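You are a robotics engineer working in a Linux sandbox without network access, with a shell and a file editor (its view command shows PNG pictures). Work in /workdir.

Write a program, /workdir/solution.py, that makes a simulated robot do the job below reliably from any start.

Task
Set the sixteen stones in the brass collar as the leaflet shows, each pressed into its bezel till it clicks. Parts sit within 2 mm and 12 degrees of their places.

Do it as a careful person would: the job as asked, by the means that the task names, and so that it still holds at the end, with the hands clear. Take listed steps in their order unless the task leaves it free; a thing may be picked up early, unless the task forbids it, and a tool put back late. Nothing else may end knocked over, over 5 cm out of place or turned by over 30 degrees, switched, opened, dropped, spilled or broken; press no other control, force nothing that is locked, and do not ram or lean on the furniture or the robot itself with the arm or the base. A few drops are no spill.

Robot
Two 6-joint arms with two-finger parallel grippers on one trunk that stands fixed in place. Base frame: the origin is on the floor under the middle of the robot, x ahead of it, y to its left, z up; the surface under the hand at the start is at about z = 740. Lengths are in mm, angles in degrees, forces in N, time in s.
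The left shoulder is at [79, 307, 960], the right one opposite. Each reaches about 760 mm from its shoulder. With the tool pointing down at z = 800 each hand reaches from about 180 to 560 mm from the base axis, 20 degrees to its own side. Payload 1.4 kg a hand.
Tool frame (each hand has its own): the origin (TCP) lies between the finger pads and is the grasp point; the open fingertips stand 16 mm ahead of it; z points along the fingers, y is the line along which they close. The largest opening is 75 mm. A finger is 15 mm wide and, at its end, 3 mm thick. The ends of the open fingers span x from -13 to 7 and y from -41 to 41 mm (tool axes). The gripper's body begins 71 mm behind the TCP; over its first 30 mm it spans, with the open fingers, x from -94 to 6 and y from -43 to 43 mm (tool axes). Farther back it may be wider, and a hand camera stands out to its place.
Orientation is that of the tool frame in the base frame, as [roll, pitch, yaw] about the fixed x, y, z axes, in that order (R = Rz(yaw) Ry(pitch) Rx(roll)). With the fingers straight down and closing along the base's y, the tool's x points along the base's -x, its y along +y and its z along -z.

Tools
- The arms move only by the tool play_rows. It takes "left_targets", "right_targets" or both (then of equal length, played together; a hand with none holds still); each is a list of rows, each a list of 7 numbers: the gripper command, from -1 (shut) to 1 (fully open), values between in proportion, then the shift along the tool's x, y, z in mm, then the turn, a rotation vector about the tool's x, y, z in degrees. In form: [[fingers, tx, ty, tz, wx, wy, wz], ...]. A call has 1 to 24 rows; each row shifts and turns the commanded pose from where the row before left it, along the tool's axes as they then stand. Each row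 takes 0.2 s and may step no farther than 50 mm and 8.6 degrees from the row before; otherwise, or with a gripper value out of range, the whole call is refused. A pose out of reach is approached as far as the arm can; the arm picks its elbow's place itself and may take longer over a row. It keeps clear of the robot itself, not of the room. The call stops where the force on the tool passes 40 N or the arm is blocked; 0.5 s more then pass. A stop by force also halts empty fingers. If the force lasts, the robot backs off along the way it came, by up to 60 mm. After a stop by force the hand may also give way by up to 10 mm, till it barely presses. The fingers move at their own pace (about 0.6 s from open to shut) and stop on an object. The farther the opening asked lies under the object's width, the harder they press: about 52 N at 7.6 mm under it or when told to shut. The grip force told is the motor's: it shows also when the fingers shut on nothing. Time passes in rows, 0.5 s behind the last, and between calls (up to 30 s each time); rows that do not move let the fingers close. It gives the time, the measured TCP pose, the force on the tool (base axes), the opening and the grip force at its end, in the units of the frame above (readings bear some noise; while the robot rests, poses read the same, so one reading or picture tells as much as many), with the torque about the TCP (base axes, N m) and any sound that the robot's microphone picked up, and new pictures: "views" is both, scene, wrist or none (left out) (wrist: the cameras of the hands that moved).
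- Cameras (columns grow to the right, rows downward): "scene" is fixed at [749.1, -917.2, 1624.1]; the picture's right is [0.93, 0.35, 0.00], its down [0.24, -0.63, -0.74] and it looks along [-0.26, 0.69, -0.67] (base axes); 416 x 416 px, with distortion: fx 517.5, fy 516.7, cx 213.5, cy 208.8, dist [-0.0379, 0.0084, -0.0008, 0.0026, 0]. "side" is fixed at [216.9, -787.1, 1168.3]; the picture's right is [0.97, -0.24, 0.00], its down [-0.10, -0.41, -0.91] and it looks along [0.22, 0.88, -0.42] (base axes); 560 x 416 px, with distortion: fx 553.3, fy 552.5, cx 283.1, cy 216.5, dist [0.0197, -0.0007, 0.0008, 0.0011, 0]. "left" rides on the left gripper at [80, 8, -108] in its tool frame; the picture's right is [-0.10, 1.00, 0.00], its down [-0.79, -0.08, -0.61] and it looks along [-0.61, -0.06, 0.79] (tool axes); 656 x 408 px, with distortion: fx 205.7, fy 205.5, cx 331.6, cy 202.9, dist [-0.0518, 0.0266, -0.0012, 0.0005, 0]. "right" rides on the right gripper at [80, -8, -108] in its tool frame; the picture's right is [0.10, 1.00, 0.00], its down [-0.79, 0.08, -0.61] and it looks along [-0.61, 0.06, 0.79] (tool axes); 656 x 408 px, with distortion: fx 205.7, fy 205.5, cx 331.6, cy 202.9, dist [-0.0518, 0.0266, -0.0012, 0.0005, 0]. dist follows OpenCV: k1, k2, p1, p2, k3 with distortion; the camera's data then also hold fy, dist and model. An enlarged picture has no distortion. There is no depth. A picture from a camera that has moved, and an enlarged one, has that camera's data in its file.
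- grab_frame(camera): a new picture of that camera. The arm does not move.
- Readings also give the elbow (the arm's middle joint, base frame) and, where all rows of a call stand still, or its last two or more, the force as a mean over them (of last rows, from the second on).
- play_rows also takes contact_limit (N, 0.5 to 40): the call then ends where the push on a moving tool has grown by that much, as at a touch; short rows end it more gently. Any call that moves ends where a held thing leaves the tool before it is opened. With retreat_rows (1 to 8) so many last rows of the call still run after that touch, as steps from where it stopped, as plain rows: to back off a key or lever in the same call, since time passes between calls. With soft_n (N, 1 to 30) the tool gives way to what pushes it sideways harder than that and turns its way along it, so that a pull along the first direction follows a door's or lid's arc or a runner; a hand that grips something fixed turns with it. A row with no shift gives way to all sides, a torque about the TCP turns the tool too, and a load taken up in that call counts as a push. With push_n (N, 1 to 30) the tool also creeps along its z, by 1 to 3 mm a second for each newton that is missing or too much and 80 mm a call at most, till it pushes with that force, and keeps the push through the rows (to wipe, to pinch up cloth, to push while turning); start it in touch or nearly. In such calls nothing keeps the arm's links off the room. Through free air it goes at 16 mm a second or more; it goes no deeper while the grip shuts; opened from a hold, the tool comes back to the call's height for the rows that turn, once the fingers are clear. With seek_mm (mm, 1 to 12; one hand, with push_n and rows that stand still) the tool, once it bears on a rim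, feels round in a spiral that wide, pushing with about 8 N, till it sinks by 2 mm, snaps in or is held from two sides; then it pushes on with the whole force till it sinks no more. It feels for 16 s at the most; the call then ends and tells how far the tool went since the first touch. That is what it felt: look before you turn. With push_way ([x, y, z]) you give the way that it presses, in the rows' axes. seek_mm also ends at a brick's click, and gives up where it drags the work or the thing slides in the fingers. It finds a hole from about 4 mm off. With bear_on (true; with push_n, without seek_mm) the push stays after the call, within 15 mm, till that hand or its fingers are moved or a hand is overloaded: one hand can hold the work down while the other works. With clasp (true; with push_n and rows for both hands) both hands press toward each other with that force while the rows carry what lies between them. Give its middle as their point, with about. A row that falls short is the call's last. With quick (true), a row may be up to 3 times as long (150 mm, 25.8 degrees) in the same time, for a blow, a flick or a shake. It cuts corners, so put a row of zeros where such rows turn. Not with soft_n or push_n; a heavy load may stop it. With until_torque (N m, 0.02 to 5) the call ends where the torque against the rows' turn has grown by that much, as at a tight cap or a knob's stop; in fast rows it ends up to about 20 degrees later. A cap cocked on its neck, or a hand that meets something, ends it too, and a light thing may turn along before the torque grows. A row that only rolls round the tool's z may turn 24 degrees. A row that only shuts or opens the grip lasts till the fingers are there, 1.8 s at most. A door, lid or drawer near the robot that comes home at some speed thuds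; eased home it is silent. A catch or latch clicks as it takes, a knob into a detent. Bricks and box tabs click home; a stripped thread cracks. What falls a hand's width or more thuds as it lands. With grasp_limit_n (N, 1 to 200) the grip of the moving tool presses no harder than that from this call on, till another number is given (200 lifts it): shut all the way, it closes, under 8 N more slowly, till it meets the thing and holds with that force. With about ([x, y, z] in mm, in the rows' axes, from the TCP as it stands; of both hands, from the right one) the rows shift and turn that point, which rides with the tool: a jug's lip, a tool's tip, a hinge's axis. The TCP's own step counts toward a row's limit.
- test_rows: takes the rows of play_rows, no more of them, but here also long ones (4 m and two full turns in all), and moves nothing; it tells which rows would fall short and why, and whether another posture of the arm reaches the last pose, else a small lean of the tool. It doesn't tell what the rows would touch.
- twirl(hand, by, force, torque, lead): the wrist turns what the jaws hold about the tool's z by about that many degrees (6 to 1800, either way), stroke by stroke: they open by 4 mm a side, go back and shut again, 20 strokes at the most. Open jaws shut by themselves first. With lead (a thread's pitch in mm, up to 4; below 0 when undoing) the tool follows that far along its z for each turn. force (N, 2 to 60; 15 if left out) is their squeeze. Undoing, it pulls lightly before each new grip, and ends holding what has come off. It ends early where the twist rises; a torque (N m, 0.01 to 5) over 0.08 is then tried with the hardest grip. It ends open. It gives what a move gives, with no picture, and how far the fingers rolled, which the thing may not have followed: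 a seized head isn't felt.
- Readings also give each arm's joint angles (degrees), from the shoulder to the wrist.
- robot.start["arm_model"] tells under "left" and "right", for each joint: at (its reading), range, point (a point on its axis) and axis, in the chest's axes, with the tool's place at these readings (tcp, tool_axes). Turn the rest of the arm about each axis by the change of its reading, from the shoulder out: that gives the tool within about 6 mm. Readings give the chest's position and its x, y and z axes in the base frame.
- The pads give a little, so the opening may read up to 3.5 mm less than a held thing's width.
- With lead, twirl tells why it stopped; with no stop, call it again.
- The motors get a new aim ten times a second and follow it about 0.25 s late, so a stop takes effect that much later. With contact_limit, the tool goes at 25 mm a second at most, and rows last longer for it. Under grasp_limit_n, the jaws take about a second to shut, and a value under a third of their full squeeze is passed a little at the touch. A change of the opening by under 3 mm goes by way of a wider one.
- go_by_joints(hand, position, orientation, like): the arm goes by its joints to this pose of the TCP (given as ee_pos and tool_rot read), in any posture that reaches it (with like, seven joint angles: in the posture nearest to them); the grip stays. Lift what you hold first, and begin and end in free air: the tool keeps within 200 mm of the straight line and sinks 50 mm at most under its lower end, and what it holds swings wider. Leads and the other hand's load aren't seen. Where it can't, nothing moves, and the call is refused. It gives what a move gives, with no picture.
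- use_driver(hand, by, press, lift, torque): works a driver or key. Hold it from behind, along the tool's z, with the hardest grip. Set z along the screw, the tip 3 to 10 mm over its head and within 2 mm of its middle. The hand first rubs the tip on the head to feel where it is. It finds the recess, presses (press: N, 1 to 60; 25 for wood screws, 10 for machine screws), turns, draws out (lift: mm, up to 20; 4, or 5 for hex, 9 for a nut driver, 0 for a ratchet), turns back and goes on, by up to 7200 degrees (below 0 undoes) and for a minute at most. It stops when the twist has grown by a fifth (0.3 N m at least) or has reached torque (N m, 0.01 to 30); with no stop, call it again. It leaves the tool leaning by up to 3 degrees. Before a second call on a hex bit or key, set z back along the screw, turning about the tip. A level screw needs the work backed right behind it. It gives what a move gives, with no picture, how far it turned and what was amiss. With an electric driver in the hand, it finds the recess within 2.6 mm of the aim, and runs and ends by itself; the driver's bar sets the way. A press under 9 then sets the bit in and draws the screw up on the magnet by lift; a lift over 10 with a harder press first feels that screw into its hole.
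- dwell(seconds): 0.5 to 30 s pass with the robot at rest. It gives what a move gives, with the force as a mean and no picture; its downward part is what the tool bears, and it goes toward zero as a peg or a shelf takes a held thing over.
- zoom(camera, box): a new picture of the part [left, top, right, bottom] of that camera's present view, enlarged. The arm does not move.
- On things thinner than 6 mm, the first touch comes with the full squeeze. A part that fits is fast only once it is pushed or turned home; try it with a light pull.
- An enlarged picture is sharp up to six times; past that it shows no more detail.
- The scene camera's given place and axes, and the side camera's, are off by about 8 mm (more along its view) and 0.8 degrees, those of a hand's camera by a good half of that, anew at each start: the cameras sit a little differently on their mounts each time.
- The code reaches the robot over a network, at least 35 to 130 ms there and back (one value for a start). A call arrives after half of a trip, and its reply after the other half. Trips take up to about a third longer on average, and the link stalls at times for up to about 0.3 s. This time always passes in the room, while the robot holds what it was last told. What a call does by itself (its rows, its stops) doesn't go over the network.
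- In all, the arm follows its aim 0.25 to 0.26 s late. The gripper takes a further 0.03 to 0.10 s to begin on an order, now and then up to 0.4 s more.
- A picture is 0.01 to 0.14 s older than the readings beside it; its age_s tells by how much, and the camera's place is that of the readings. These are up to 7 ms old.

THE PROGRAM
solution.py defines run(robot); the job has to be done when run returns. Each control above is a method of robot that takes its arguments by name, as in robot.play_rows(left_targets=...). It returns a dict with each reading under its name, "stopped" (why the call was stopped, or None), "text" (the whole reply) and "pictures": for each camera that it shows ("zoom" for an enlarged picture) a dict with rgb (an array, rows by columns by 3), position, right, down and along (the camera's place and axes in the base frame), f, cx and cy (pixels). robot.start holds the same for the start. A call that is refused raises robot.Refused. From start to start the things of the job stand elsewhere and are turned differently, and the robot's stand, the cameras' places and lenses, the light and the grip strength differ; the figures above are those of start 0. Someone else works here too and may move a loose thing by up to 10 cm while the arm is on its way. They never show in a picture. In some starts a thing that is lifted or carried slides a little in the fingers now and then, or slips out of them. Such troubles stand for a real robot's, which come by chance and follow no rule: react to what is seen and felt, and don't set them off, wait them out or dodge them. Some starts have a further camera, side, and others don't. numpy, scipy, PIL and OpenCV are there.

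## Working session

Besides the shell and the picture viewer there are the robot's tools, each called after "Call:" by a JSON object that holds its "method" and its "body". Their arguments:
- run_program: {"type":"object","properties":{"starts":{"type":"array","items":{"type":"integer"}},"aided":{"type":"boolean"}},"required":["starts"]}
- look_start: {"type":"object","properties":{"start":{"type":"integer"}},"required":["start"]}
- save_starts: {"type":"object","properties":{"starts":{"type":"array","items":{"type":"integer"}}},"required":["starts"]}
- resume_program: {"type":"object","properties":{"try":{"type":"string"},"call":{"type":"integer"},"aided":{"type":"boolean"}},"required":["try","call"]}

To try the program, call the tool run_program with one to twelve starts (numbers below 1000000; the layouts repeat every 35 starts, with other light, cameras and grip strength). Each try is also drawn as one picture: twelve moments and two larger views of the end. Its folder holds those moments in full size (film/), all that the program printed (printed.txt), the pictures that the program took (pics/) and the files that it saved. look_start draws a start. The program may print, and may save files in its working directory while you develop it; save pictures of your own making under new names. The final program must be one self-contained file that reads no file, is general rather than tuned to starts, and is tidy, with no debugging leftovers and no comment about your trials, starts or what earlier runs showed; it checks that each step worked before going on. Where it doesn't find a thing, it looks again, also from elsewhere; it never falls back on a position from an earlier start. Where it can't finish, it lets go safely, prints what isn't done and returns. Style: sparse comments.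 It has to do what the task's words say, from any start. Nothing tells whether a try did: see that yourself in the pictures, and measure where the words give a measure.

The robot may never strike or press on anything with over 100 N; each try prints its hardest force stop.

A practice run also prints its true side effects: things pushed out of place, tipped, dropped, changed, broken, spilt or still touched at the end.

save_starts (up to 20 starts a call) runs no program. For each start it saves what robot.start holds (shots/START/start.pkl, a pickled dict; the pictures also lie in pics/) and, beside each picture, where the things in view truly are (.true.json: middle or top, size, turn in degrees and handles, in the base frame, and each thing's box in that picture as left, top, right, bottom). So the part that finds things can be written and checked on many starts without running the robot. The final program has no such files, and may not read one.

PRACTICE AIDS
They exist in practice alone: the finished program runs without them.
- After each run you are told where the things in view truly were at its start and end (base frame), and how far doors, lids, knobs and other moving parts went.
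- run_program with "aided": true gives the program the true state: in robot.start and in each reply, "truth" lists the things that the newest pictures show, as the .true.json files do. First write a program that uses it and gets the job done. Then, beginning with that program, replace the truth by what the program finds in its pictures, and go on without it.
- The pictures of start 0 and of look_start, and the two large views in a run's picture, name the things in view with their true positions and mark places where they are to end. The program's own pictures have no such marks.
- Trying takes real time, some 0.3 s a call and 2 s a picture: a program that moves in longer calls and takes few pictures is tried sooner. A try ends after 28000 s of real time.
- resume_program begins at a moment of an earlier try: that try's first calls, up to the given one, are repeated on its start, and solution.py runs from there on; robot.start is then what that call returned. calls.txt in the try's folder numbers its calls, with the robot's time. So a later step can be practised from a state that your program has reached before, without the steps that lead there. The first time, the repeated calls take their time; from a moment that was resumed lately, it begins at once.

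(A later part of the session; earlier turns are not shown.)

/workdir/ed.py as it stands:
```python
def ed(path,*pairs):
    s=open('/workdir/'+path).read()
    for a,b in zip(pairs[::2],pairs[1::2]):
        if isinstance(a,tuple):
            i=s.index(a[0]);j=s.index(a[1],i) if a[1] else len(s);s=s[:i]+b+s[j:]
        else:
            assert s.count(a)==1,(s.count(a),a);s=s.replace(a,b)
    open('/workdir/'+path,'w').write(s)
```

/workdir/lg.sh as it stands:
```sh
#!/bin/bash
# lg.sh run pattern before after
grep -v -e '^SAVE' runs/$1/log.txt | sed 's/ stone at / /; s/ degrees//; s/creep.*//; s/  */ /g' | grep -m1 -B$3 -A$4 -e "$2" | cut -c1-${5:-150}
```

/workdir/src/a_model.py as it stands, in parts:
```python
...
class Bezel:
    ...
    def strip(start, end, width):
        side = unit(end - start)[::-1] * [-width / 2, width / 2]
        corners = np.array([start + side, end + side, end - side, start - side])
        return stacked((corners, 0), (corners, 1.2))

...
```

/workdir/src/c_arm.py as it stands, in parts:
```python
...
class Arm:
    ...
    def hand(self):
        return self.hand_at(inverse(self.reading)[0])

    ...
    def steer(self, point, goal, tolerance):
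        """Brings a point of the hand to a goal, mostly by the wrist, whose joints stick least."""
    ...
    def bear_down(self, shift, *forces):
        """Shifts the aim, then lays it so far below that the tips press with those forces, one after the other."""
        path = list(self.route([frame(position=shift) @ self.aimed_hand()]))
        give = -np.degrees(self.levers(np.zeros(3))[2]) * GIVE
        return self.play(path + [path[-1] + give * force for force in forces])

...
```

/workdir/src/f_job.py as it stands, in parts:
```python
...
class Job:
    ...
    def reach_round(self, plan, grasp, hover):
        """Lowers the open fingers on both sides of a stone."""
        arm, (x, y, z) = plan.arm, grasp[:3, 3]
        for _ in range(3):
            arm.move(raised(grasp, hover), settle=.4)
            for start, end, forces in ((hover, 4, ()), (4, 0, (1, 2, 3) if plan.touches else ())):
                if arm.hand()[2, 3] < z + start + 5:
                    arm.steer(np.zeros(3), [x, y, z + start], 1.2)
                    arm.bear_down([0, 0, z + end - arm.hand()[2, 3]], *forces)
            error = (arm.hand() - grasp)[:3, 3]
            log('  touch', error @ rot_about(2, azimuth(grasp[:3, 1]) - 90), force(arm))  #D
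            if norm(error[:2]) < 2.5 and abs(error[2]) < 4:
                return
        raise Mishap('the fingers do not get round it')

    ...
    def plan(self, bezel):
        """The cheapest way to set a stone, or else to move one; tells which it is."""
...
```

Call:
{"method": "run_program", "body": {"starts": [3,4,11,13,24,6,9,15,19,20], "aided": true}}

```text
start 3: the program ran to its end; ended at 1682 s after 1035 calls; force stops 0; side effects: none; picture: runs/030_start3/film.png
truly, at the start (base frame, mm): small round red stone middle [612.0, 330.0, 758.0], turned -123.0 degrees; square blue stone middle [587.0, -311.0, 746.0], turned 71.0 degrees; small round white stone middle [313.0, 159.0, 746.0], turned 74.0 degrees; large round red stone middle [403.0, -226.0, 746.0], turned 142.0 degrees; small round white stone middle [427.0, 163.0, 758.0], turned 31.0 degrees; square blue stone middle [340.0, -89.0, 746.0], turned 103.0 degrees; small round red stone middle [544.0, 352.0, 747.0], turned 0.0 degrees; small round teal stone middle [401.0, 242.0, 746.0], turned 55.0 degrees; oval orange stone middle [322.0, 266.0, 746.0], turned 180.0 degrees; large round teal stone middle [367.0, 72.0, 746.0], turned 24.0 degrees; oval blue stone middle [409.0, -65.0, 747.0], turned 110.0 degrees; teardrop teal stone middle [560.0, 252.0, 758.0], turned -170.0 degrees; oval blue stone middle [544.0, -98.0, 758.0], turned 143.0 degrees; large round teal stone middle [474.0, 294.0, 758.0], turned 165.0 degrees; oval orange stone middle [444.0, -181.0, 758.0], turned -23.0 degrees; small round teal stone middle [644.0, -126.0, 758.0], turned 40.0 degrees
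truly, at the end (base frame, mm): small round red stone middle [569.0, 130.0, 760.0], turned -137.0 degrees; square blue stone middle [538.0, -6.0, 760.0], turned 179.0 degrees; small round white stone middle [516.0, 21.0, 760.0], turned 131.0 degrees; large round red stone middle [508.0, 55.0, 760.0], turned 127.0 degrees; small round white stone middle [516.0, 89.0, 760.0], turned 30.0 degrees; square blue stone middle [538.0, 116.0, 760.0], turned 89.0 degrees; small round red stone middle [569.0, -20.0, 760.0], turned -150.0 degrees; small round teal stone middle [551.0, 161.0, 760.0], turned 18.0 degrees; oval orange stone middle [520.0, 145.0, 760.0], turned 91.0 degrees; large round teal stone middle [495.0, 120.0, 760.0], turned 23.0 degrees; oval blue stone middle [480.0, 21.0, 760.0], turned 90.0 degrees; teardrop teal stone middle [470.0, 55.0, 760.0], turned -90.0 degrees; oval blue stone middle [480.0, 89.0, 760.0], turned 89.0 degrees; large round teal stone middle [495.0, -10.0, 760.0], turned -180.0 degrees; oval orange stone middle [520.0, -35.0, 760.0], turned -90.0 degrees; small round teal stone middle [551.0, -51.0, 760.0], turned -79.0 degrees

start 4: the program ran to its end; ended at 2952 s after 1722 calls; force stops 0; side effects: none; picture: runs/030_start4/film.png
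truly, at the start (base frame, mm): small round red stone middle [429.0, 55.0, 746.0], turned 104.0 degrees; square blue stone middle [508.0, -277.0, 746.0], turned -112.0 degrees; small round white stone middle [615.0, 343.0, 758.0], turned -72.0 degrees; large round red stone middle [431.0, -168.0, 746.0], turned 179.0 degrees; small round white stone middle [713.0, 365.0, 746.0], turned 90.0 degrees; square blue stone middle [505.0, -237.0, 747.0], turned 13.0 degrees; small round red stone middle [507.0, 92.0, 746.0], turned 137.0 degrees; small round teal stone middle [732.0, 220.0, 758.0], turned -143.0 degrees; oval orange stone middle [537.0, 196.0, 758.0], turned -177.0 degrees; large round teal stone middle [527.0, -136.0, 758.0], turned 55.0 degrees; oval blue stone middle [572.0, -213.0, 758.0], turned 178.0 degrees; teardrop teal stone middle [408.0, 122.0, 746.0], turned 95.0 degrees; oval blue stone middle [362.0, -36.0, 746.0], turned 16.0 degrees; large round teal stone middle [536.0, 364.0, 746.0], turned -152.0 degrees; oval orange stone middle [505.0, 142.0, 746.0], turned -172.0 degrees; small round teal stone middle [625.0, -315.0, 746.0], turned 20.0 degrees
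truly, at the end (base frame, mm): small round red stone middle [669.0, 130.0, 760.0], turned 91.0 degrees; square blue stone middle [638.0, 116.0, 760.0], turned -1.0 degrees; small round white stone middle [616.0, 89.0, 760.0], turned -160.0 degrees; large round red stone middle [608.0, 55.0, 760.0], turned -125.0 degrees; small round white stone middle [616.0, 21.0, 760.0], turned 32.0 degrees; square blue stone middle [638.0, -6.0, 760.0], turned 92.0 degrees; small round red stone middle [396.0, -141.0, 746.0], turned -155.0 degrees; small round teal stone middle [651.0, -50.0, 760.0], turned 157.0 degrees; oval orange stone middle [620.0, 145.0, 760.0], turned -94.0 degrees; large round teal stone middle [595.0, -10.0, 760.0], turned 13.0 degrees; oval blue stone middle [580.0, 21.0, 760.0], turned 92.0 degrees; teardrop teal stone middle [570.0, 55.0, 760.0], turned -88.0 degrees; oval blue stone middle [579.0, 89.0, 760.0], turned 90.0 degrees; large round teal stone middle [595.0, 120.0, 760.0], turned -94.0 degrees; oval orange stone middle [620.0, -35.0, 760.0], turned 90.0 degrees; small round teal stone middle [651.0, 161.0, 760.0], turned 113.0 degrees

start 11: the program ran to its end; ended at 1674 s after 1007 calls; force stops 0; side effects: none; picture: runs/030_start11/film.png
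truly, at the start (base frame, mm): small round red stone middle [556.0, 250.0, 758.0], turned -32.0 degrees; square blue stone middle [472.0, -211.0, 758.0], turned 167.0 degrees; small round white stone middle [511.0, 335.0, 758.0], turned 74.0 degrees; large round red stone middle [421.0, 107.0, 758.0], turned 19.0 degrees; small round white stone middle [570.0, 368.0, 747.0], turned 25.0 degrees; square blue stone middle [449.0, -121.0, 758.0], turned -122.0 degrees; small round red stone middle [521.0, 437.0, 746.0], turned -59.0 degrees; small round teal stone middle [452.0, 267.0, 758.0], turned -26.0 degrees; oval orange stone middle [600.0, 234.0, 758.0], turned 31.0 degrees; large round teal stone middle [400.0, -5.0, 746.0], turned 175.0 degrees; oval blue stone middle [324.0, -139.0, 746.0], turned -16.0 degrees; teardrop teal stone middle [365.0, 73.0, 746.0], turned -158.0 degrees; oval blue stone middle [574.0, -209.0, 758.0], turned 85.0 degrees; large round teal stone middle [607.0, 302.0, 758.0], turned 35.0 degrees; oval orange stone middle [624.0, -111.0, 758.0], turned -53.0 degrees; small round teal stone middle [275.0, -63.0, 746.0], turned 168.0 degrees
truly, at the end (base frame, mm): small round red stone middle [569.0, -20.0, 760.0], turned -31.0 degrees; square blue stone middle [538.0, -6.0, 760.0], turned 180.0 degrees; small round white stone middle [516.0, 89.0, 760.0], turned 63.0 degrees; large round red stone middle [508.0, 55.0, 760.0], turned 54.0 degrees; small round white stone middle [516.0, 21.0, 760.0], turned 98.0 degrees; square blue stone middle [538.0, 116.0, 760.0], turned -90.0 degrees; small round red stone middle [569.0, 130.0, 760.0], turned -131.0 degrees; small round teal stone middle [551.0, 161.0, 760.0], turned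 -59.0 degrees; oval orange stone middle [520.0, 145.0, 760.0], turned 88.0 degrees; large round teal stone middle [495.0, 120.0, 760.0], turned 159.0 degrees; oval blue stone middle [480.0, 89.0, 760.0], turned 89.0 degrees; teardrop teal stone middle [470.0, 55.0, 760.0], turned -90.0 degrees; oval blue stone middle [480.0, 21.0, 760.0], turned 89.0 degrees; large round teal stone middle [495.0, -10.0, 760.0], turned 47.0 degrees; oval orange stone middle [520.0, -35.0, 760.0], turned -90.0 degrees; small round teal stone middle [551.0, -51.0, 760.0], turned 136.0 degrees

start 13: the program ran to its end; ended at 2106 s after 1225 calls; force stops 0; side effects: none; picture: runs/030_start13/film.png
truly, at the start (base frame, mm): small round red stone middle [401.0, 115.0, 746.0], turned 93.0 degrees; square blue stone middle [396.0, 55.0, 746.0], turned 90.0 degrees; small round white stone middle [500.0, 362.0, 746.0], turned 178.0 degrees; large round red stone middle [351.0, 82.0, 746.0], turned -48.0 degrees; small round white stone middle [588.0, 313.0, 746.0], turned 13.0 degrees; square blue stone middle [642.0, -193.0, 758.0], turned -104.0 degrees; small round red stone middle [292.0, 212.0, 746.0], turned 26.0 degrees; small round teal stone middle [388.0, 294.0, 746.0], turned 99.0 degrees; oval orange stone middle [592.0, 165.0, 758.0], turned -113.0 degrees; large round teal stone middle [421.0, -61.0, 758.0], turned -135.0 degrees; oval blue stone middle [373.0, -255.0, 746.0], turned 57.0 degrees; teardrop teal stone middle [634.0, 277.0, 758.0], turned 133.0 degrees; oval blue stone middle [582.0, -242.0, 758.0], turned -68.0 degrees; large round teal stone middle [430.0, 274.0, 758.0], turned 77.0 degrees; oval orange stone middle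 [599.0, -178.0, 758.0], turned 7.0 degrees; small round teal stone middle [389.0, -272.0, 747.0], turned -98.0 degrees
truly, at the end (base frame, mm): small round red stone middle [569.0, 80.0, 760.0], turned 32.0 degrees; square blue stone middle [538.0, -56.0, 760.0], turned 90.0 degrees; small round white stone middle [516.0, 39.0, 760.0], turned 129.0 degrees; large round red stone middle [508.0, 5.0, 760.0], turned -16.0 degrees; small round white stone middle [516.0, -29.0, 760.0], turned -100.0 degrees; square blue stone middle [538.0, 66.0, 760.0], turned -90.0 degrees; small round red stone middle [569.0, -70.0, 760.0], turned 14.0 degrees; small round teal stone middle [551.0, 111.0, 760.0], turned 57.0 degrees; oval orange stone middle [520.0, 95.0, 760.0], turned -88.0 degrees; large round teal stone middle [495.0, -60.0, 760.0], turned -120.0 degrees; oval blue stone middle [480.0, 39.0, 760.0], turned 89.0 degrees; teardrop teal stone middle [470.0, 5.0, 760.0], turned -89.0 degrees; oval blue stone middle [480.0, -29.0, 760.0], turned -90.0 degrees; large round teal stone middle [495.0, 70.0, 760.0], turned 47.0 degrees; oval orange stone middle [520.0, -85.0, 760.0], turned 89.0 degrees; small round teal stone middle [551.0, -101.0, 760.0], turned -12.0 degrees

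start 24: the program ran to its end; ended at 2270 s after 1274 calls; force stops 0; side effects: none; picture: runs/030_start24/film.png
truly, at the start (base frame, mm): small round red stone middle [368.0, -87.0, 746.0], turned 24.0 degrees; square blue stone middle [381.0, -129.0, 746.0], turned 58.0 degrees; small round white stone middle [689.0, 93.0, 758.0], turned -113.0 degrees; large round red stone middle [422.0, -368.0, 746.0], turned -94.0 degrees; small round white stone middle [361.0, 93.0, 746.0], turned -32.0 degrees; square blue stone middle [631.0, -318.0, 758.0], turned -159.0 degrees; small round red stone middle [451.0, -72.0, 746.0], turned 126.0 degrees; small round teal stone middle [652.0, 300.0, 746.0], turned 17.0 degrees; oval orange stone middle [457.0, 3.0, 747.0], turned 128.0 degrees; large round teal stone middle [554.0, -354.0, 746.0], turned 60.0 degrees; oval blue stone middle [313.0, -245.0, 746.0], turned 177.0 degrees; teardrop teal stone middle [299.0, 4.0, 746.0], turned -74.0 degrees; oval blue stone middle [442.0, 62.0, 747.0], turned -12.0 degrees; large round teal stone middle [637.0, 182.0, 758.0], turned -179.0 degrees; oval orange stone middle [665.0, -202.0, 758.0], turned 22.0 degrees; small round teal stone middle [670.0, -250.0, 758.0], turned 46.0 degrees
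truly, at the end (base frame, mm): small round red stone middle [619.0, 30.0, 760.0], turned 55.0 degrees; square blue stone middle [588.0, 16.0, 760.0], turned 88.0 degrees; small round white stone middle [566.0, -79.0, 760.0], turned 168.0 degrees; large round red stone middle [558.0, -45.0, 760.0], turned -83.0 degrees; small round white stone middle [566.0, -11.0, 760.0], turned -18.0 degrees; square blue stone middle [588.0, -106.0, 760.0], turned -88.0 degrees; small round red stone middle [619.0, -120.0, 760.0], turned -115.0 degrees; small round teal stone middle [601.0, 61.0, 760.0], turned -24.0 degrees; oval orange stone middle [570.0, -135.0, 760.0], turned -92.0 degrees; large round teal stone middle [545.0, -110.0, 760.0], turned 29.0 degrees; oval blue stone middle [530.0, -11.0, 760.0], turned 86.0 degrees; teardrop teal stone middle [520.0, -45.0, 760.0], turned -92.0 degrees; oval blue stone middle [529.0, -79.0, 760.0], turned 90.0 degrees; large round teal stone middle [545.0, 20.0, 760.0], turned 156.0 degrees; oval orange stone middle [570.0, 45.0, 760.0], turned 93.0 degrees; small round teal stone middle [601.0, -151.0, 760.0], turned 112.0 degrees

start 6: the program ran to its end; ended at 1869 s after 1167 calls; force stops 0; side effects: none; picture: runs/030_start6/film.png
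truly, at the start (base frame, mm): small round red stone middle [350.0, 200.0, 746.0], turned 96.0 degrees; square blue stone middle [407.0, -9.0, 746.0], turned -171.0 degrees; small round white stone middle [478.0, 344.0, 758.0], turned -14.0 degrees; large round red stone middle [646.0, -199.0, 758.0], turned 20.0 degrees; small round white stone middle [362.0, 90.0, 746.0], turned 89.0 degrees; square blue stone middle [534.0, -249.0, 746.0], turned 118.0 degrees; small round red stone middle [378.0, -105.0, 746.0], turned -77.0 degrees; small round teal stone middle [630.0, 357.0, 746.0], turned 30.0 degrees; oval orange stone middle [566.0, 332.0, 758.0], turned 144.0 degrees; large round teal stone middle [441.0, -232.0, 758.0], turned -41.0 degrees; oval blue stone middle [384.0, -159.0, 746.0], turned -14.0 degrees; teardrop teal stone middle [440.0, 344.0, 758.0], turned -21.0 degrees; oval blue stone middle [483.0, -306.0, 746.0], turned 26.0 degrees; large round teal stone middle [633.0, 249.0, 758.0], turned 40.0 degrees; oval orange stone middle [631.0, -145.0, 758.0], turned 29.0 degrees; small round teal stone middle [495.0, -177.0, 758.0], turned -95.0 degrees
truly, at the end (base frame, mm): small round red stone middle [568.0, -20.0, 760.0], turned 39.0 degrees; square blue stone middle [538.0, 116.0, 760.0], turned 180.0 degrees; small round white stone middle [516.0, 89.0, 760.0], turned -82.0 degrees; large round red stone middle [508.0, 56.0, 760.0], turned -11.0 degrees; small round white stone middle [516.0, 22.0, 760.0], turned 146.0 degrees; square blue stone middle [537.0, -5.0, 760.0], turned 89.0 degrees; small round red stone middle [570.0, 131.0, 760.0], turned -80.0 degrees; small round teal stone middle [552.0, 161.0, 760.0], turned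 -75.0 degrees; oval orange stone middle [521.0, 145.0, 760.0], turned 90.0 degrees; large round teal stone middle [495.0, -9.0, 760.0], turned -25.0 degrees; oval blue stone middle [480.0, 90.0, 760.0], turned -90.0 degrees; teardrop teal stone middle [470.0, 56.0, 760.0], turned -91.0 degrees; oval blue stone middle [479.0, 22.0, 760.0], turned 90.0 degrees; large round teal stone middle [496.0, 121.0, 760.0], turned -173.0 degrees; oval orange stone middle [519.0, -34.0, 760.0], turned 83.0 degrees; small round teal stone middle [550.0, -50.0, 760.0], turned -61.0 degrees

start 9: the program ran to its end; ended at 323 s after 167 calls; force stops 0; side effects: none; picture: runs/030_start9/film.png
truly, at the start (base frame, mm): small round red stone middle [455.0, -12.0, 746.0], turned 83.0 degrees; square blue stone middle [573.0, -209.0, 758.0], turned -117.0 degrees; small round white stone middle [589.0, 138.0, 758.0], turned -113.0 degrees; large round red stone middle [510.0, -371.0, 746.0], turned 123.0 degrees; small round white stone middle [423.0, -34.0, 746.0], turned -103.0 degrees; square blue stone middle [714.0, -229.0, 758.0], turned 107.0 degrees; small round red stone middle [545.0, 252.0, 747.0], turned -180.0 degrees; small round teal stone middle [462.0, -139.0, 746.0], turned 6.0 degrees; oval orange stone middle [512.0, -156.0, 747.0], turned 101.0 degrees; large round teal stone middle [432.0, -206.0, 746.0], turned -51.0 degrees; oval blue stone middle [629.0, -255.0, 758.0], turned 39.0 degrees; teardrop teal stone middle [700.0, 254.0, 749.0], turned 105.0 degrees; oval blue stone middle [755.0, -192.0, 758.0], turned -129.0 degrees; large round teal stone middle [761.0, 105.0, 758.0], turned -62.0 degrees; oval orange stone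 middle [558.0, -395.0, 746.0], turned 125.0 degrees; small round teal stone middle [563.0, -333.0, 758.0], turned 180.0 degrees
truly, at the end (base frame, mm): small round red stone middle [455.0, -12.0, 746.0], turned 83.0 degrees; square blue stone middle [573.0, -209.0, 758.0], turned -117.0 degrees; small round white stone middle [589.0, 138.0, 758.0], turned -113.0 degrees; large round red stone middle [510.0, -371.0, 746.0], turned 123.0 degrees; small round white stone middle [423.0, -34.0, 746.0], turned -103.0 degrees; square blue stone middle [714.0, -229.0, 758.0], turned 107.0 degrees; small round red stone middle [545.0, 252.0, 747.0], turned -180.0 degrees; small round teal stone middle [462.0, -139.0, 746.0], turned 6.0 degrees; oval orange stone middle [512.0, -156.0, 747.0], turned 101.0 degrees; large round teal stone middle [432.0, -206.0, 746.0], turned -51.0 degrees; oval blue stone middle [629.0, -255.0, 758.0], turned 39.0 degrees; teardrop teal stone middle [700.0, 254.0, 749.0], turned 105.0 degrees; oval blue stone middle [755.0, -192.0, 758.0], turned -129.0 degrees; large round teal stone middle [761.0, 105.0, 758.0], turned -62.0 degrees; oval orange stone middle [558.0, -395.0, 746.0], turned 125.0 degrees; small round teal stone middle [563.0, -333.0, 758.0], turned 180.0 degrees

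start 15: the program ran to its end; ended at 2285 s after 1200 calls; force stops 0; side effects: none; picture: runs/030_start15/film.png
truly, at the start (base frame, mm): small round red stone middle [380.0, -8.0, 746.0], turned -93.0 degrees; square blue stone middle [393.0, -185.0, 746.0], turned -78.0 degrees; small round white stone middle [401.0, 344.0, 746.0], turned 116.0 degrees; large round red stone middle [494.0, -207.0, 758.0], turned -28.0 degrees; small round white stone middle [408.0, 273.0, 746.0], turned -92.0 degrees; square blue stone middle [625.0, -195.0, 758.0], turned -33.0 degrees; small round red stone middle [370.0, 149.0, 746.0], turned -101.0 degrees; small round teal stone middle [296.0, 312.0, 746.0], turned 138.0 degrees; oval orange stone middle [278.0, 362.0, 746.0], turned 139.0 degrees; large round teal stone middle [427.0, 100.0, 758.0], turned 129.0 degrees; oval blue stone middle [502.0, -273.0, 746.0], turned 154.0 degrees; teardrop teal stone middle [357.0, 386.0, 746.0], turned -81.0 degrees; oval blue stone middle [603.0, -95.0, 758.0], turned -172.0 degrees; large round teal stone middle [538.0, 235.0, 758.0], turned -161.0 degrees; oval orange stone middle [616.0, -135.0, 758.0], turned 122.0 degrees; small round teal stone middle [564.0, -179.0, 758.0], turned -149.0 degrees
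truly, at the end (base frame, mm): small round red stone middle [380.0, -8.0, 746.0], turned -93.0 degrees; square blue stone middle [393.0, -185.0, 746.0], turned -78.0 degrees; small round white stone middle [516.0, 91.0, 760.0], turned 98.0 degrees; large round red stone middle [507.0, 57.0, 760.0], turned -45.0 degrees; small round white stone middle [515.0, 23.0, 760.0], turned -83.0 degrees; square blue stone middle [538.0, 117.0, 761.0], turned -91.0 degrees; small round red stone middle [370.0, 149.0, 746.0], turned -101.0 degrees; small round teal stone middle [296.0, 312.0, 746.0], turned 138.0 degrees; oval orange stone middle [278.0, 362.0, 746.0], turned 139.0 degrees; large round teal stone middle [493.0, -8.0, 760.0], turned 173.0 degrees; oval blue stone middle [480.0, 92.0, 760.0], turned 89.0 degrees; teardrop teal stone middle [469.0, 58.0, 760.0], turned -93.0 degrees; oval blue stone middle [478.0, 23.0, 760.0], turned -92.0 degrees; large round teal stone middle [496.0, 123.0, 760.0], turned -177.0 degrees; oval orange stone middle [616.0, -135.0, 758.0], turned 122.0 degrees; small round teal stone middle [564.0, -179.0, 758.0], turned -149.0 degrees

start 19: the program ran to its end; ended at 1758 s after 1080 calls; force stops 0; side effects: none; picture: runs/030_start19/film.png
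truly, at the start (base frame, mm): small round red stone middle [437.0, 306.0, 758.0], turned -114.0 degrees; square blue stone middle [456.0, -230.0, 758.0], turned -14.0 degrees; small round white stone middle [615.0, 203.0, 758.0], turned -63.0 degrees; large round red stone middle [583.0, -255.0, 746.0], turned 148.0 degrees; small round white stone middle [562.0, 203.0, 758.0], turned 149.0 degrees; square blue stone middle [499.0, -176.0, 758.0], turned -63.0 degrees; small round red stone middle [356.0, 310.0, 746.0], turned 161.0 degrees; small round teal stone middle [623.0, 295.0, 758.0], turned 13.0 degrees; oval orange stone middle [640.0, 364.0, 746.0], turned 54.0 degrees; large round teal stone middle [609.0, -109.0, 758.0], turned 171.0 degrees; oval blue stone middle [425.0, -9.0, 758.0], turned -76.0 degrees; teardrop teal stone middle [571.0, 434.0, 746.0], turned -79.0 degrees; oval blue stone middle [642.0, -168.0, 758.0], turned 29.0 degrees; large round teal stone middle [406.0, 238.0, 746.0], turned -4.0 degrees; oval orange stone middle [391.0, 131.0, 746.0], turned -128.0 degrees; small round teal stone middle [385.0, 83.0, 747.0], turned -93.0 degrees
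truly, at the end (base frame, mm): small round red stone middle [569.0, -20.0, 760.0], turned -159.0 degrees; square blue stone middle [538.0, 116.0, 760.0], turned 0.0 degrees; small round white stone middle [516.0, 21.0, 760.0], turned -63.0 degrees; large round red stone middle [508.0, 55.0, 760.0], turned -137.0 degrees; small round white stone middle [516.0, 89.0, 760.0], turned -111.0 degrees; square blue stone middle [538.0, -6.0, 760.0], turned -87.0 degrees; small round red stone middle [569.0, 130.0, 760.0], turned 108.0 degrees; small round teal stone middle [551.0, 161.0, 760.0], turned -63.0 degrees; oval orange stone middle [520.0, -35.0, 760.0], turned 90.0 degrees; large round teal stone middle [495.0, -10.0, 760.0], turned -148.0 degrees; oval blue stone middle [480.0, 89.0, 760.0], turned -92.0 degrees; teardrop teal stone middle [470.0, 55.0, 760.0], turned -90.0 degrees; oval blue stone middle [480.0, 21.0, 760.0], turned 90.0 degrees; large round teal stone middle [495.0, 120.0, 760.0], turned -35.0 degrees; oval orange stone middle [520.0, 145.0, 760.0], turned -88.0 degrees; small round teal stone middle [551.0, -51.0, 760.0], turned 68.0 degrees

start 20: the program ran to its end; ended at 1821 s after 1039 calls; force stops 0; side effects: none; picture: runs/030_start20/film.png
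truly, at the start (base frame, mm): small round red stone middle [559.0, 314.0, 746.0], turned 58.0 degrees; square blue stone middle [707.0, -250.0, 758.0], turned 84.0 degrees; small round white stone middle [394.0, 139.0, 746.0], turned -135.0 degrees; large round red stone middle [458.0, 105.0, 746.0], turned -3.0 degrees; small round white stone middle [460.0, 180.0, 746.0], turned -88.0 degrees; square blue stone middle [388.0, -211.0, 746.0], turned 29.0 degrees; small round red stone middle [529.0, 158.0, 758.0], turned -132.0 degrees; small round teal stone middle [475.0, -117.0, 758.0], turned 77.0 degrees; oval orange stone middle [474.0, 223.0, 758.0], turned -130.0 degrees; large round teal stone middle [436.0, -36.0, 750.0], turned 99.0 degrees; oval blue stone middle [670.0, -291.0, 758.0], turned 156.0 degrees; teardrop teal stone middle [615.0, 215.0, 758.0], turned 114.0 degrees; oval blue stone middle [684.0, -191.0, 758.0], turned 178.0 degrees; large round teal stone middle [415.0, -86.0, 746.0], turned -63.0 degrees; oval orange stone middle [531.0, -369.0, 746.0], turned -96.0 degrees; small round teal stone middle [494.0, -319.0, 758.0], turned 81.0 degrees
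truly, at the end (base frame, mm): small round red stone middle [619.0, -120.0, 760.0], turned -60.0 degrees; square blue stone middle [588.0, -106.0, 760.0], turned 90.0 degrees; small round white stone middle [566.0, -11.0, 760.0], turned -124.0 degrees; large round red stone middle [558.0, -45.0, 760.0], turned -19.0 degrees; small round white stone middle [566.0, -79.0, 760.0], turned -176.0 degrees; square blue stone middle [588.0, 16.0, 760.0], turned 87.0 degrees; small round red stone middle [619.0, 30.0, 760.0], turned 172.0 degrees; small round teal stone middle [601.0, 61.0, 760.0], turned 95.0 degrees; oval orange stone middle [570.0, 45.0, 760.0], turned -90.0 degrees; large round teal stone middle [545.0, -110.0, 760.0], turned 117.0 degrees; oval blue stone middle [530.0, -11.0, 760.0], turned -91.0 degrees; teardrop teal stone middle [520.0, -45.0, 760.0], turned -91.0 degrees; oval blue stone middle [530.0, -79.0, 760.0], turned -87.0 degrees; large round teal stone middle [545.0, 20.0, 760.0], turned -75.0 degrees; oval orange stone middle [570.0, -135.0, 760.0], turned -92.0 degrees; small round teal stone middle [601.0, -151.0, 760.0], turned 125.0 degrees
```

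```bash
cd /workdir && cat > st.py <<'F'
import sys,glob,re,collections
for d in sorted(glob.glob('runs/'+sys.argv[1]+'*'),key=lambda d:int(d.split('start')[1])):
    try: L=open(d+'/log.txt').read().split('\n')
    except Exception: print(d,'no log');continue
    c=lambda s:sum(s in l for l in L)
    M=collections.defaultdict(list)
    for l in L:
        if 'MISHAP' in l: w=l.split('MISHAP ')[1].split();M[w[-2]].append(w[-1][1:])
    end=[l for l in L if l.strip()][-1]
    print(d[5:],'snap',c('heard: snap'),'plans',c('PLAN'),'relay',c(' relay '),'over',c('  over'),'search',c('search '),'nothing',c('nothing'),'WRONG',c('WRONG'),'stop',c('  stop'),'other',sum('heard' in l and 'snap' not in l for l in L),'|',end[:70],*[k+':'+','.join(v[:7])+('+%d'%(len(v)-7))*(len(v)>7) for k,v in M.items()])
F
python st.py 030; python bias.py 030
```

```text
030_start3 snap 16 plans 26 relay 4 over 49 search 1 nothing 0 WRONG 0 stop 0 other 0 | DONE 1682.5  it:60,88,125,181,184,194,201 otherwise:85
030_start4 snap 15 plans 56 relay 20 over 66 search 1 nothing 0 WRONG 0 stop 0 other 0 | dev.Trouble: the small red stone at -78 degrees will not go in it:41,62,69,81,84,87,101+8 otherwise:104,107
030_start6 snap 16 plans 25 relay 4 over 57 search 2 nothing 1 WRONG 4 stop 0 other 0 | DONE 1869.2  it:61,143,185 bezel:85,209
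030_start9 snap 0 plans 0 relay 0 over 0 search 1 nothing 0 WRONG 0 stop 2 other 0 | dev.Trouble: no hand can get at a teardrop teal stone at 0 degrees
030_start11 snap 16 plans 29 relay 7 over 39 search 1 nothing 0 WRONG 0 stop 0 other 0 | DONE 1673.8  otherwise:41,90,93 it:58,61,121,165,168,171
030_start13 snap 16 plans 36 relay 11 over 46 search 3 nothing 1 WRONG 0 stop 0 other 0 | DONE 2105.6  it:54,75,105,115,129,136,152+3 otherwise:95
030_start15 snap 8 plans 24 relay 13 over 26 search 21 nothing 20 WRONG 2 stop 0 other 0 | dev.Trouble: the square blue stone at 52 degrees will not go in it:58,111,177,192,207,236,250+1 otherwise:97,131,158 bezel:125 fingers:144,216,230
030_start19 snap 16 plans 29 relay 4 over 47 search 2 nothing 1 WRONG 0 stop 0 other 0 | DONE 1758.0  it:61,75,78,81,84,87,97+2 otherwise:166
030_start20 snap 16 plans 31 relay 8 over 38 search 1 nothing 0 WRONG 0 stop 0 other 0 | DONE 1821.2  it:85,88,96,99,144,147,199
030_start24 snap 16 plans 39 relay 20 over 37 search 1 nothing 1 WRONG 1 stop 1 other 0 | DONE 2269.7  it:89,133,152,155,158,161,204+1 out:189
n
138
tilted
[[ 15.   30.    0.1   0.5   3.1  -0.5  17.   -0.4  -0.3   0.4   0. ]
 [ 24.   37.    6.7  -0.    1.2   2.3  69.    0.    0.3   1.3   1. ]
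 [  6.   12.    2.3   3.2  -1.7  -2.7 126.   -0.    0.5  -0.8   0. ]
 [  6.   30.    2.6  -0.2   0.6  -0.9  93.   -0.    0.3  -0.1   0. ]]
tilt -28.0 2 bias [-0.5  0.5  2.5 -2.4] sd [0.2 0.1 0.2 0.1] slide 0.0
tilt -18.0 1 bias [-0.3  0.2  1.3  0.9] sd [0. 0. 0. 0.] slide 0.0
tilt 2.0 8 bias [-0.4 -0.1  1.8 -0.4] sd [0.6 0.4 0.7 0.7] slide 0.1
tilt 12.0 26 bias [-0.2  0.1  1.7 -0. ] sd [0.8 0.5 0.7 0.7] slide 0.05
tilt 22.0 46 bias [ 0.1 -0.1  1.5  0.1] sd [1.  0.4 0.7 0.7] slide -0.14
tilt 30.0 42 bias [-0.3  0.1  1.6  0.4] sd [0.9 0.5 0.6 0.6] slide -0.06
tilt 37.0 5 bias [-0.1 -0.3  1.2  0.8] sd [0.8 0.4 0.4 0.5] slide -0.06
tilt 43.0 3 bias [ 0.6 -0.3  0.8  1.4] sd [1.1 0.2 0.3 0. ] slide 0.03
tilt 49.0 1 bias [-0.1  0.3  1.5  0.6] sd [0. 0. 0. 0.] slide 0.2
3.0 1 9 [ 0.2 -0.1  1.4 -0. ] | 3.0 0 7 [-0.4 -0.1  1.9 -0.1] | 4.0 1 11 [-0.3  0.1  1.6  0.6] | 4.0 0 4 [-0.   0.   1.1  1.3] | 6.0 1 8 [ 0.5 -0.1  1.2 -1. ] | 6.0 0 8 [-0.3  0.   1.6  0.4] | 11.0 1 11 [-0.  -0.   1.3 -0.5] | 11.0 0 5 [0.  0.  1.3 0.3] | 13.0 1 8 [-0.5  0.1  2.1  0.5] | 13.0 0 8 [-0.4  0.1  1.8 -0.2] | 15.0 1 5 [-0.5  0.   2.5  0.2] | 15.0 0 3 [-0.5  0.2  1.7  0.7] | 19.0 1 11 [-0.4 -0.1  1.7  0.2] | 19.0 0 5 [-0.5 -0.2  1.8  0.4] | 20.0 1 6 [-0.   0.2  1.4  0.2] | 20.0 0 10 [-0.3 -0.2  1.6  0.4] | 24.0 1 6 [0.1 0.3 1.5 0.2] | 24.0 0 9 [ 0.5 -0.2  1.   0.3] | 
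numpy/_core/_methods.py:222: RuntimeWarning: Degrees of freedom <= 0 for slice
  ret = _var(a, axis=axis, dtype=dtype, out=out, ddof=ddof,
numpy/_core/_methods.py:180: RuntimeWarning: invalid value encountered in divide
  arrmean = um.true_divide(arrmean, div, out=arrmean,
numpy/_core/_methods.py:214: RuntimeWarning: invalid value encountered in scalar divide
  ret = ret.dtype.type(ret / rcount)
Traceback (most recent call last):
  File "/workdir/bias.py", line 22, in <module>
    C=np.array(C);print('\ncreep sd',C.std(0),np.percentile(np.linalg.norm(C,axis=1),[50,90,99]))
                                                            ~~~~~~~~~~~~~~^^^^^^^^^^
numpy.exceptions.AxisError: axis 1 is out of bounds for array of dimension 1
```

```bash
cd /workdir && sed -i '$d' bias.py && cat runs/030_start{3,4,19}/log.txt | grep -B7 'get round' | grep -e PLAN -e touch -e steer | sed 's/ stone at / /; s/ degrees//; s/held.*gap/gap/; s/cost.*//; s/  */ /g' | awk '/PLAN/{printf "\n"}{printf "%s",$0}' | cut -c1-260 | head -36
```

```text
PLAN oval blue -18 left relay [-180. -122. -5.] (-158, -36)->(-75, 53) gap 30  touch [-0.5 -0.9 4.9] [-1.4 -3.2 4.9]  touch [-0.2 0.1 4.7] [-1.5 0.3 5.8]  touch [0.5 0.3 4.2] [-1.2 0.1 4.4] 
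PLAN small white -26 right direct [-276. 103. -6.] (-256, 22)->(15, 22) gap 31  touch [ 2.3 -2.4 13.6] [-0.2 -1.8 1. ]  touch [ 2.2 -2. 10.5] [-2.9 -5.9 1.2]  touch [ 2.2 -3. 11.3] [0.7 0.5 0.3] 
PLAN square blue -52 right direct [ -1. -369. -6.] (26, 22)->(45, 22) gap 35  touch [ 2.4 -2.2 10.1] [-1.1 0.9 1.1]  touch [ 2.1 -1.5 12. ] [2. 0.2 1.3]  touch [ 2.9 -1.1 10.8] [ 0.6 -0.2 0.7] 
PLAN small red 78 left direct [ 25. 278. 6.] (4, 22)->(-60, 22) gap 31  touch [ 2.4 -0.5 11.5] [4.9 0. 1.1]  touch [ 2.4 -1.3 9.7] [-9.2 0.2 0.9]  touch [ 2.9 0.2 12.2] [ 2.9 -0.5 0.7] 
PLAN small red 78 left direct [ 24. 279. 6.] (34, 22)->(-60, 22) gap 31  touch [ 1.9 -2.7 10.7] [-8.7 0.8 1. ]  touch [ 1.1 -2.8 10.4] [1. 1.1 0.7]  touch [ 1.7 -2.2 10.1] [0.1 1.3 0.9] 
PLAN small red -78 left relay [-44. 302. -4.] (89, -18)->(-45, 53) gap 31  touch [ 0.9 -3.8 12. ] [-2.6 -0.6 2.7]  touch [ 0.6 -2. 12.6] [-0.4 0.2 0.5]  touch [-0.7 -0.5 11.5] [-4.7 -0.5 4.7] 
PLAN small red -78 right direct [-260. 13. -6.] (68, 30)->(45, 30) gap 31  touch [ 3.7 -0.8 10.7] [-0.9 0.2 0. ]  touch [ 3.4 -1.8 9.1] [0. 0.1 0.8]  touch [ 3.3 -1.9 9.4] [0.4 1.8 1.6] 
PLAN large red 0 left direct [-257. -225. -6.] (-43, 30)->(-15, 30) gap 36  touch [ 2.1 1.1 12.4] [-2.5 3.7 -0.2]  touch [ 3.1 -1.2 13.3] [-4.8 7.5 1. ]  touch [ 2. -1. 28.1] [-0.6 1. 0.5] 
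PLAN oval blue -18 right relay [-116. -270. 6.] (-92, -8)->(0, -8) gap 30  touch [ 0.5 2.5 10.2] [-0.3 -0.2 1.9]  touch [-1.5 3.1 12. ] [ 0.1 -0.6 0.2]  touch [-0.4 2.6 10.6] [-0.1 0.6 0.4] 
PLAN oval blue -18 left direct [-287. -200. -6.] (0, 30)->(0, 30) gap 30  touch [ 1.6 -2.8 14.1] [-0.3 -0.7 1.4]  touch [ 1.8 -2.7 11.9] [0. 0.1 1.1]  touch [ 2.5 -3.3 12.7] [-2. 2.7 0.7] 
PLAN small white 26 left direct [-75. 289. 6.] (8, 30)->(-15, 30) gap 31  touch [ 2.6 0.3 12. ] [-0.1 -0.5 0.9]  touch [ 3.7 -0.6 11.8] [ 0. -0.7 0.8]  touch [ 3.1 0.1 10.5] [-0.6 -0.1 0.9] 
PLAN small white 26 left direct [-75. 291. 6.] (-18, 30)->(-15, 30) gap 31  touch [ 2.8 0.5 12.2] [1. 0.8 0.2]  touch [ 2.2 2.3 12. ] [0.7 0.1 0.9]  touch [ 2.5 0.7 12.8] [-6. -1.1 1.3] 
PLAN small white 26 left direct [-75. 290. 6.] (37, 30)->(-15, 30) gap 31  touch [ 2.2 -1. 10.9] [ 6. 0.3 -0.2]  touch [ 2.3 -1.2 12. ] [-3.1 0.3 1.7]  touch [ 2. -1. 10.9] [0.4 0.2 0.7] 
PLAN small white -26 left relay [ 23. 311. -6.] (-15, 53)->(-90, -36) gap 24  touch [-0.2 0.8 9.7] [-4.4 -1.9 1. ]  touch [ 0.5 -0.4 10.2] [-4.5 -1.8 1.2]  touch [ 0.8 -0.4 9.8] [-8. -1.9 2.7] 
PLAN small white -26 left relay [-299. 77. -4.] (86, -36)->(-45, 53) gap 31  touch [-1.3 0.7 11.6] [-2.9 2. 5.3]  touch [-1. 0.2 11.7] [-1.8 1. 4.5]  touch [-0.1 -0. 11.5] [-2.6 1.3 5. ] 
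PLAN large teal 36 left direct [-153. 312. -6.] (75, 22)->(-30, 22) gap 36  touch [ 0.9 -2.5 9.6] [-1.5 -0.7 0.4]  touch [ 1.2 -3.1 10.9] [-0.5 0.1 1.3]  touch [ 1.4 -3.2 10.3] [0.2 0.2 1.6] 
PLAN small teal -72 left relay [ 44. 167. 6.] (-2, 49)->(-45, 49) gap 31  touch [0.6 0.9 9.7] [-10.2 0.5 0.3]  touch [ 3.2 1.5 -0. ] [ 5.9 -1.2 1.9]  touch [ 1.7 0.7 11.1] [-3.9 0.2 2. ] 
PLAN small teal -72 left relay [ 44. 167. 6.] (-31, 53)->(-45, 53) gap 31  touch [2.6 1. 1.3] [10.6 0.5 1.6]  touch [ 2.6 1.2 11.4] [-1.7 -0.3 1.6]  touch [ 2.4 2.6 15.2] [ 8.5 -0.8 -1.5] 
PLAN small teal -72 left relay [ 45. 168. 6.] (-2, 49)->(-45, 49) gap 31  touch [2.7 1.1 0.5] [ 6.6 -0.3 1.6]  touch [ 1.9 0.8 10.4] [-0.2 -0.4 0.6]  touch [ 2.3 -0.4 14.2] [-0.4 -0.3 0.7] 
PLAN small teal -72 left relay [ 45. 168. 6.] (-31, 53)->(-45, 53) gap 31  touch [2. 2.8 0.2] [-4.1 -0.1 4.1]  touch [2.7 1.3 0.4] [2. 0. 3.2]  touch [ 2.4 0.6 13.9] [-5. 0. 1.7] 
PLAN oval orange 54 left direct [-152. 144. 6.] (-86, 30)->(0, 30) gap 30  touch [0.8 1.9 9.8] [-0.8 0.7 0.9]  touch [ 1.1 2.5 10.4] [-7.3 0.3 0.7]  touch [ 1. 3.7 13.1] [0. 0.4 2. ] 
PLAN oval orange 54 left direct [-184. 89. -6.] (-82, 30)->(0, 30) gap 22  touch [ 0.5 0.9 10.1] [-0.9 -1. 1.3]  touch [ 1.5 4.2 12.9] [-0.7 -0.3 3.2]  touch [ 0.9 3.7 12.8] [-2. -0.6 2.9] 
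PLAN oval blue -18 right direct [ 54. -228. 6.] (29, 30)->(-270, 30) gap 38  touch [ 1.8 -0.9 10.5] [-2.1 -0.9 1.4]  touch [ 3.1 -1. 15.6] [-5.8 -0.9 2.4]  touch [ 2.4 -0.5 10.9] [-6.1 -1.6 1.3] 
PLAN small white 26 left direct [-26. 150. 6.] (-14, 12)->(-15, 12) gap 31  touch [ 2.3 -0.7 11.1] [-7.4 2.2 0.7]  touch [ 4.1 -0.4 11.3] [-0.4 0.8 1.1]  touch [ 3.1 0.3 12.2] [ 0.1 -0.2 0.5] 
PLAN small white 26 left direct [-26. 150. 6.] (-52, 12)->(-15, 12) gap 31  touch [ 1.9 0.9 11.2] [-0.5 0.9 0.8]  touch [ 4. 1.8 11.7] [ 0.1 -0.2 0.8]  touch [ 2.3 0.8 10.3] [-2.5 1.6 0.7] 
PLAN small white 26 left direct [-26. 150. 6.] (26, 12)->(-15, 12) gap 31  touch [ 0.4 2.7 -1. ] [-9.7 2.2 3.4]  touch [ 1.9 -1.2 9.5] [-6.4 1.4 0.1]  touch [ 2.9 -0.5 10.1] [-3.9 0.2 0.7] 
PLAN small white 26 left direct [-26. 148. 6.] (-85, 12)->(-15, 12) gap 31  touch [ 1. 2.6 10.4] [ 6.5 -0.9 0.5]  touch [-0.4 1.9 11.7] [ 1.9 -0.5 0.8]  touch [ 0.2 2.2 10.7] [-0.9 0.5 1.1] 
PLAN small white 26 left direct [-25. 151. 6.] (58, 12)->(-15, 12) gap 31  touch [ 1.4 -3.3 11.7] [-8. 1.7 0.8]  touch [ 1.1 -2.1 11.7] [ 0.9 -0.1 1.7]  touch [ 1. -2.2 11.1] [ 3.3 -0.9 0.7] 
PLAN small white -26 left direct [ 27. 152. 6.] (-12, 30)->(15, 30) gap 31  touch [ 2.8 0.5 12.8] [0.6 0.3 1.5]  touch [ 2.6 -0.7 11.8] [-4.7 1.3 1.6]  touch [ 1.2 0.4 11. ] [ 0.1 -0.1 -0.3] 
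PLAN large teal -36 right direct [ 21. -166. 6.] (18, 30)->(30, 30) gap 36  touch [ 3.6 0.8 14.1] [-0.5 0.5 0.7]  touch [3. 0.6 9.3] [-0.5 -0.9 1.3]  touch [ 2.4 -0.3 11. ] [4.1 1.2 0.5] 
PLAN square blue -52 right direct [ -90. -235. 6.] (-19, 22)->(45, 22) gap 35  touch [ 2.9 1.9 10.5] [-0.3 0.2 0.4]  touch [ 2.8 1.8 10.5] [-1.9 -0.9 0.3]  touch [ 2.4 1.9 10.4] [-1.2 -0.5 1.4] 
```

```bash
cd /workdir && python - <<'F'
from ed import ed
ed('src/f_job.py',
("            for start, end, forces in ((hover, 4, ())","            error = (arm.hand() - grasp)"),
"""            for height in (4, 4, 0):
                above = arm.hand()[2, 3] - z
                if height or above < 8:
                    arm.steer(np.zeros(3), [x, y, z + above], 1.2)
                    arm.bear_down([0, 0, height - above], *((1, 2) if plan.touches and not height else ()))
""")
F
./lg.sh 030_start6 'missed' 9 6; echo ...; grep -B9 -A2 'missed' runs/030_start6/log.txt | tail -12 | cut -c1-150; echo; ./lg.sh 030_start24 'slipped' 8 3;  ./lg.sh 030_start24 'drop.*WRONG' 8 3; grep -h '  stop' runs/030_start{9,24}/log.txt
```

```text
 shut 14.8 15.0 moved [ 1.3 -0.2 1.3] 0.0 under -2.7 ray -0.67 [5.2 6.1] 
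 over [0.2 0.2 0.1] [5.3 4.9] [472. 1.6] 
 err [ 1.9 -0.3 -0.3] -0.0 fix [-0.8 -1.3 1.4] [-0.1 0. -0.2] 
 over [-0.1 0.2 -0.1] [5.1 5. ] [480. 1.8] 
 err [-0. 0.5 -0.8] 0.0 fix [-0.5 -0.4 1.4] [-0.2 0. -0.1] 
 drop small white [-71. 33. 17.] t0 | d [ 2.5 0.3 -1.8] yaw 0.0 WRONG small round white stone 17 
 lies small white [-71. 34. 9.] t0 [126] | d [-0.6 -2.2 -0.1] yaw -0.0 WRONG small round white stone 126 
 press [-4.4 -1.8 -7.9] [ 1.4 -0.8 6.8] 
 lies in [52.4 57.9 17.1] [-4.4 3.8 4.4] 
MISHAP it has missed its bezel #85
nothing white [-69.1 37.4 8.3] 5 #90
search 0 {'white'} t 760.8 
found small white [-71. 40. 12.] t113 2 0.17 | d [-1.5 3.3 2.9] yaw -0.0 #92
PLAN small white 26 left relay [-71. 40. 12.] (72, -36)->(-45, 53) held [-12.4 0. -5.6] gap 23 cost 6.8 tilt 113->24 t 793.1 #92
 hover [82.2 92.6 9.1] [ 0.2 -0.9 0.7] 0.2 
 touch [-0.8 -1.9 9.5] [-2.8 0.2 2.1] 
...
  over [-0.1  0.2 -0.1] [5.5 6.1] [142.    3.1] 
    err [-0.3  0.3 -2.3] -0.0 fix [-1.9  0.1  1.4] [ 0.   0.  -0.2] 
   steer left [ 0.2 -0.6  0. ] 
  over [-0.1  0.  -0.1] [5.3 6.2] [138.    3.1] 
    err [-0.   0.3 -0.1] -0.0 fix [-1.8 -0.2  1.3] [ 0.   0.1 -0.2] 
  drop small red [-18. -77.  16.] t0 | d [1.  1.2 0.4] yaw 0.0  
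  lies small red [-18. -77.   9.] t0 [93] | d [-1.  -0.5 -0.2] yaw 0.0 WRONG small round red stone 93 
  press [ 8.   4.  -3.3] [-1.8 -0.8  5. ] 
  lies in [56.1 84.5 19.2] None 
MISHAP it has missed its bezel #209
found small red [-16. -78.  13.] t30 2 0.36 | d [ 0.1 -4.   4.7] yaw 0.0 WRONG small round red stone 149 #211
PLAN small red stone at -78 degrees right relay [-16. -78.  13.] (50, 53)->(45, 22) held [-3.5  0.  -3.6] gap 31 cost 3.2 tilt 30->1 t 1642.3 #211

 lies oval orange [-67. 92. 9.] t0 [0] | d [-0.8 2.5 0. ] yaw -2.9 
 heard: snap 
 press [-0.8 0.8 -0.6] [-5. 1.9 7.2] 
PLAN oval orange -54 right relay [-234. 76. -5.] (34, 49)->(90, -28) held [-4.3 0. -5.7] gap 38 cost 4.7 tilt 91->14 t 1716.2 #187
 hover [80.9 84.6 10.6] [-1.5 -1.9 3.3] -5.7 
 touch [-0.3 -0.1 0.6] [-0.5 1. 4.3] 
 shut 18.9 21.5 moved [-0.3 0.5 -0.5] 3.6 under 0.8 ray -0.11 [4.6 3.9] 
 stop right stopped in row 1 (right hand): the held thing left the tool; the commanded pose is now the measured one [] 
MISHAP it has slipped out #189
found oval orange [-254. 92. -3.] t164 2 0.66 | d [-3. 0.6 2.9] yaw 0.8 #191
PLAN oval orange -54 left relay [-254. 92. -6.] (-82, 53)->(-105, -36) held [-5. 0.4 -3.9] gap 31 cost 14.9 tilt 164->87 t 1764.2 #191
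 hover [71.3 68.3 11.1] [ 0.5 -1.9 -0.2] 6.9 
  stop left None ['n: row 7 (row 7: joint 4 at its end (1 is at the shoulder); short by 7.0 mm and 3.0 degrees)'] 
  stop left None ['n: row 3 (row 3: joint 4 at its end (1 is at the shoulder); short by 8.0 mm and 4.0 degrees)'] 
  stop right stopped in row 1 (right hand): the held thing left the tool; the commanded pose is now the measured one [] 
```

```bash
cd /workdir && grep -v -e '^SAVE' -e '  over' -e '  err' -e 'steer' runs/030_start15/log.txt | sed -n '/PLAN large teal -36/,$p' | sed 's/ stone at / /; s/ degrees//; s/held.*gap/gap/; s/  */ /g' | grep -v -e '^search' -e touch | cut -c1-140 | head -70
```

```text
(no output)
```

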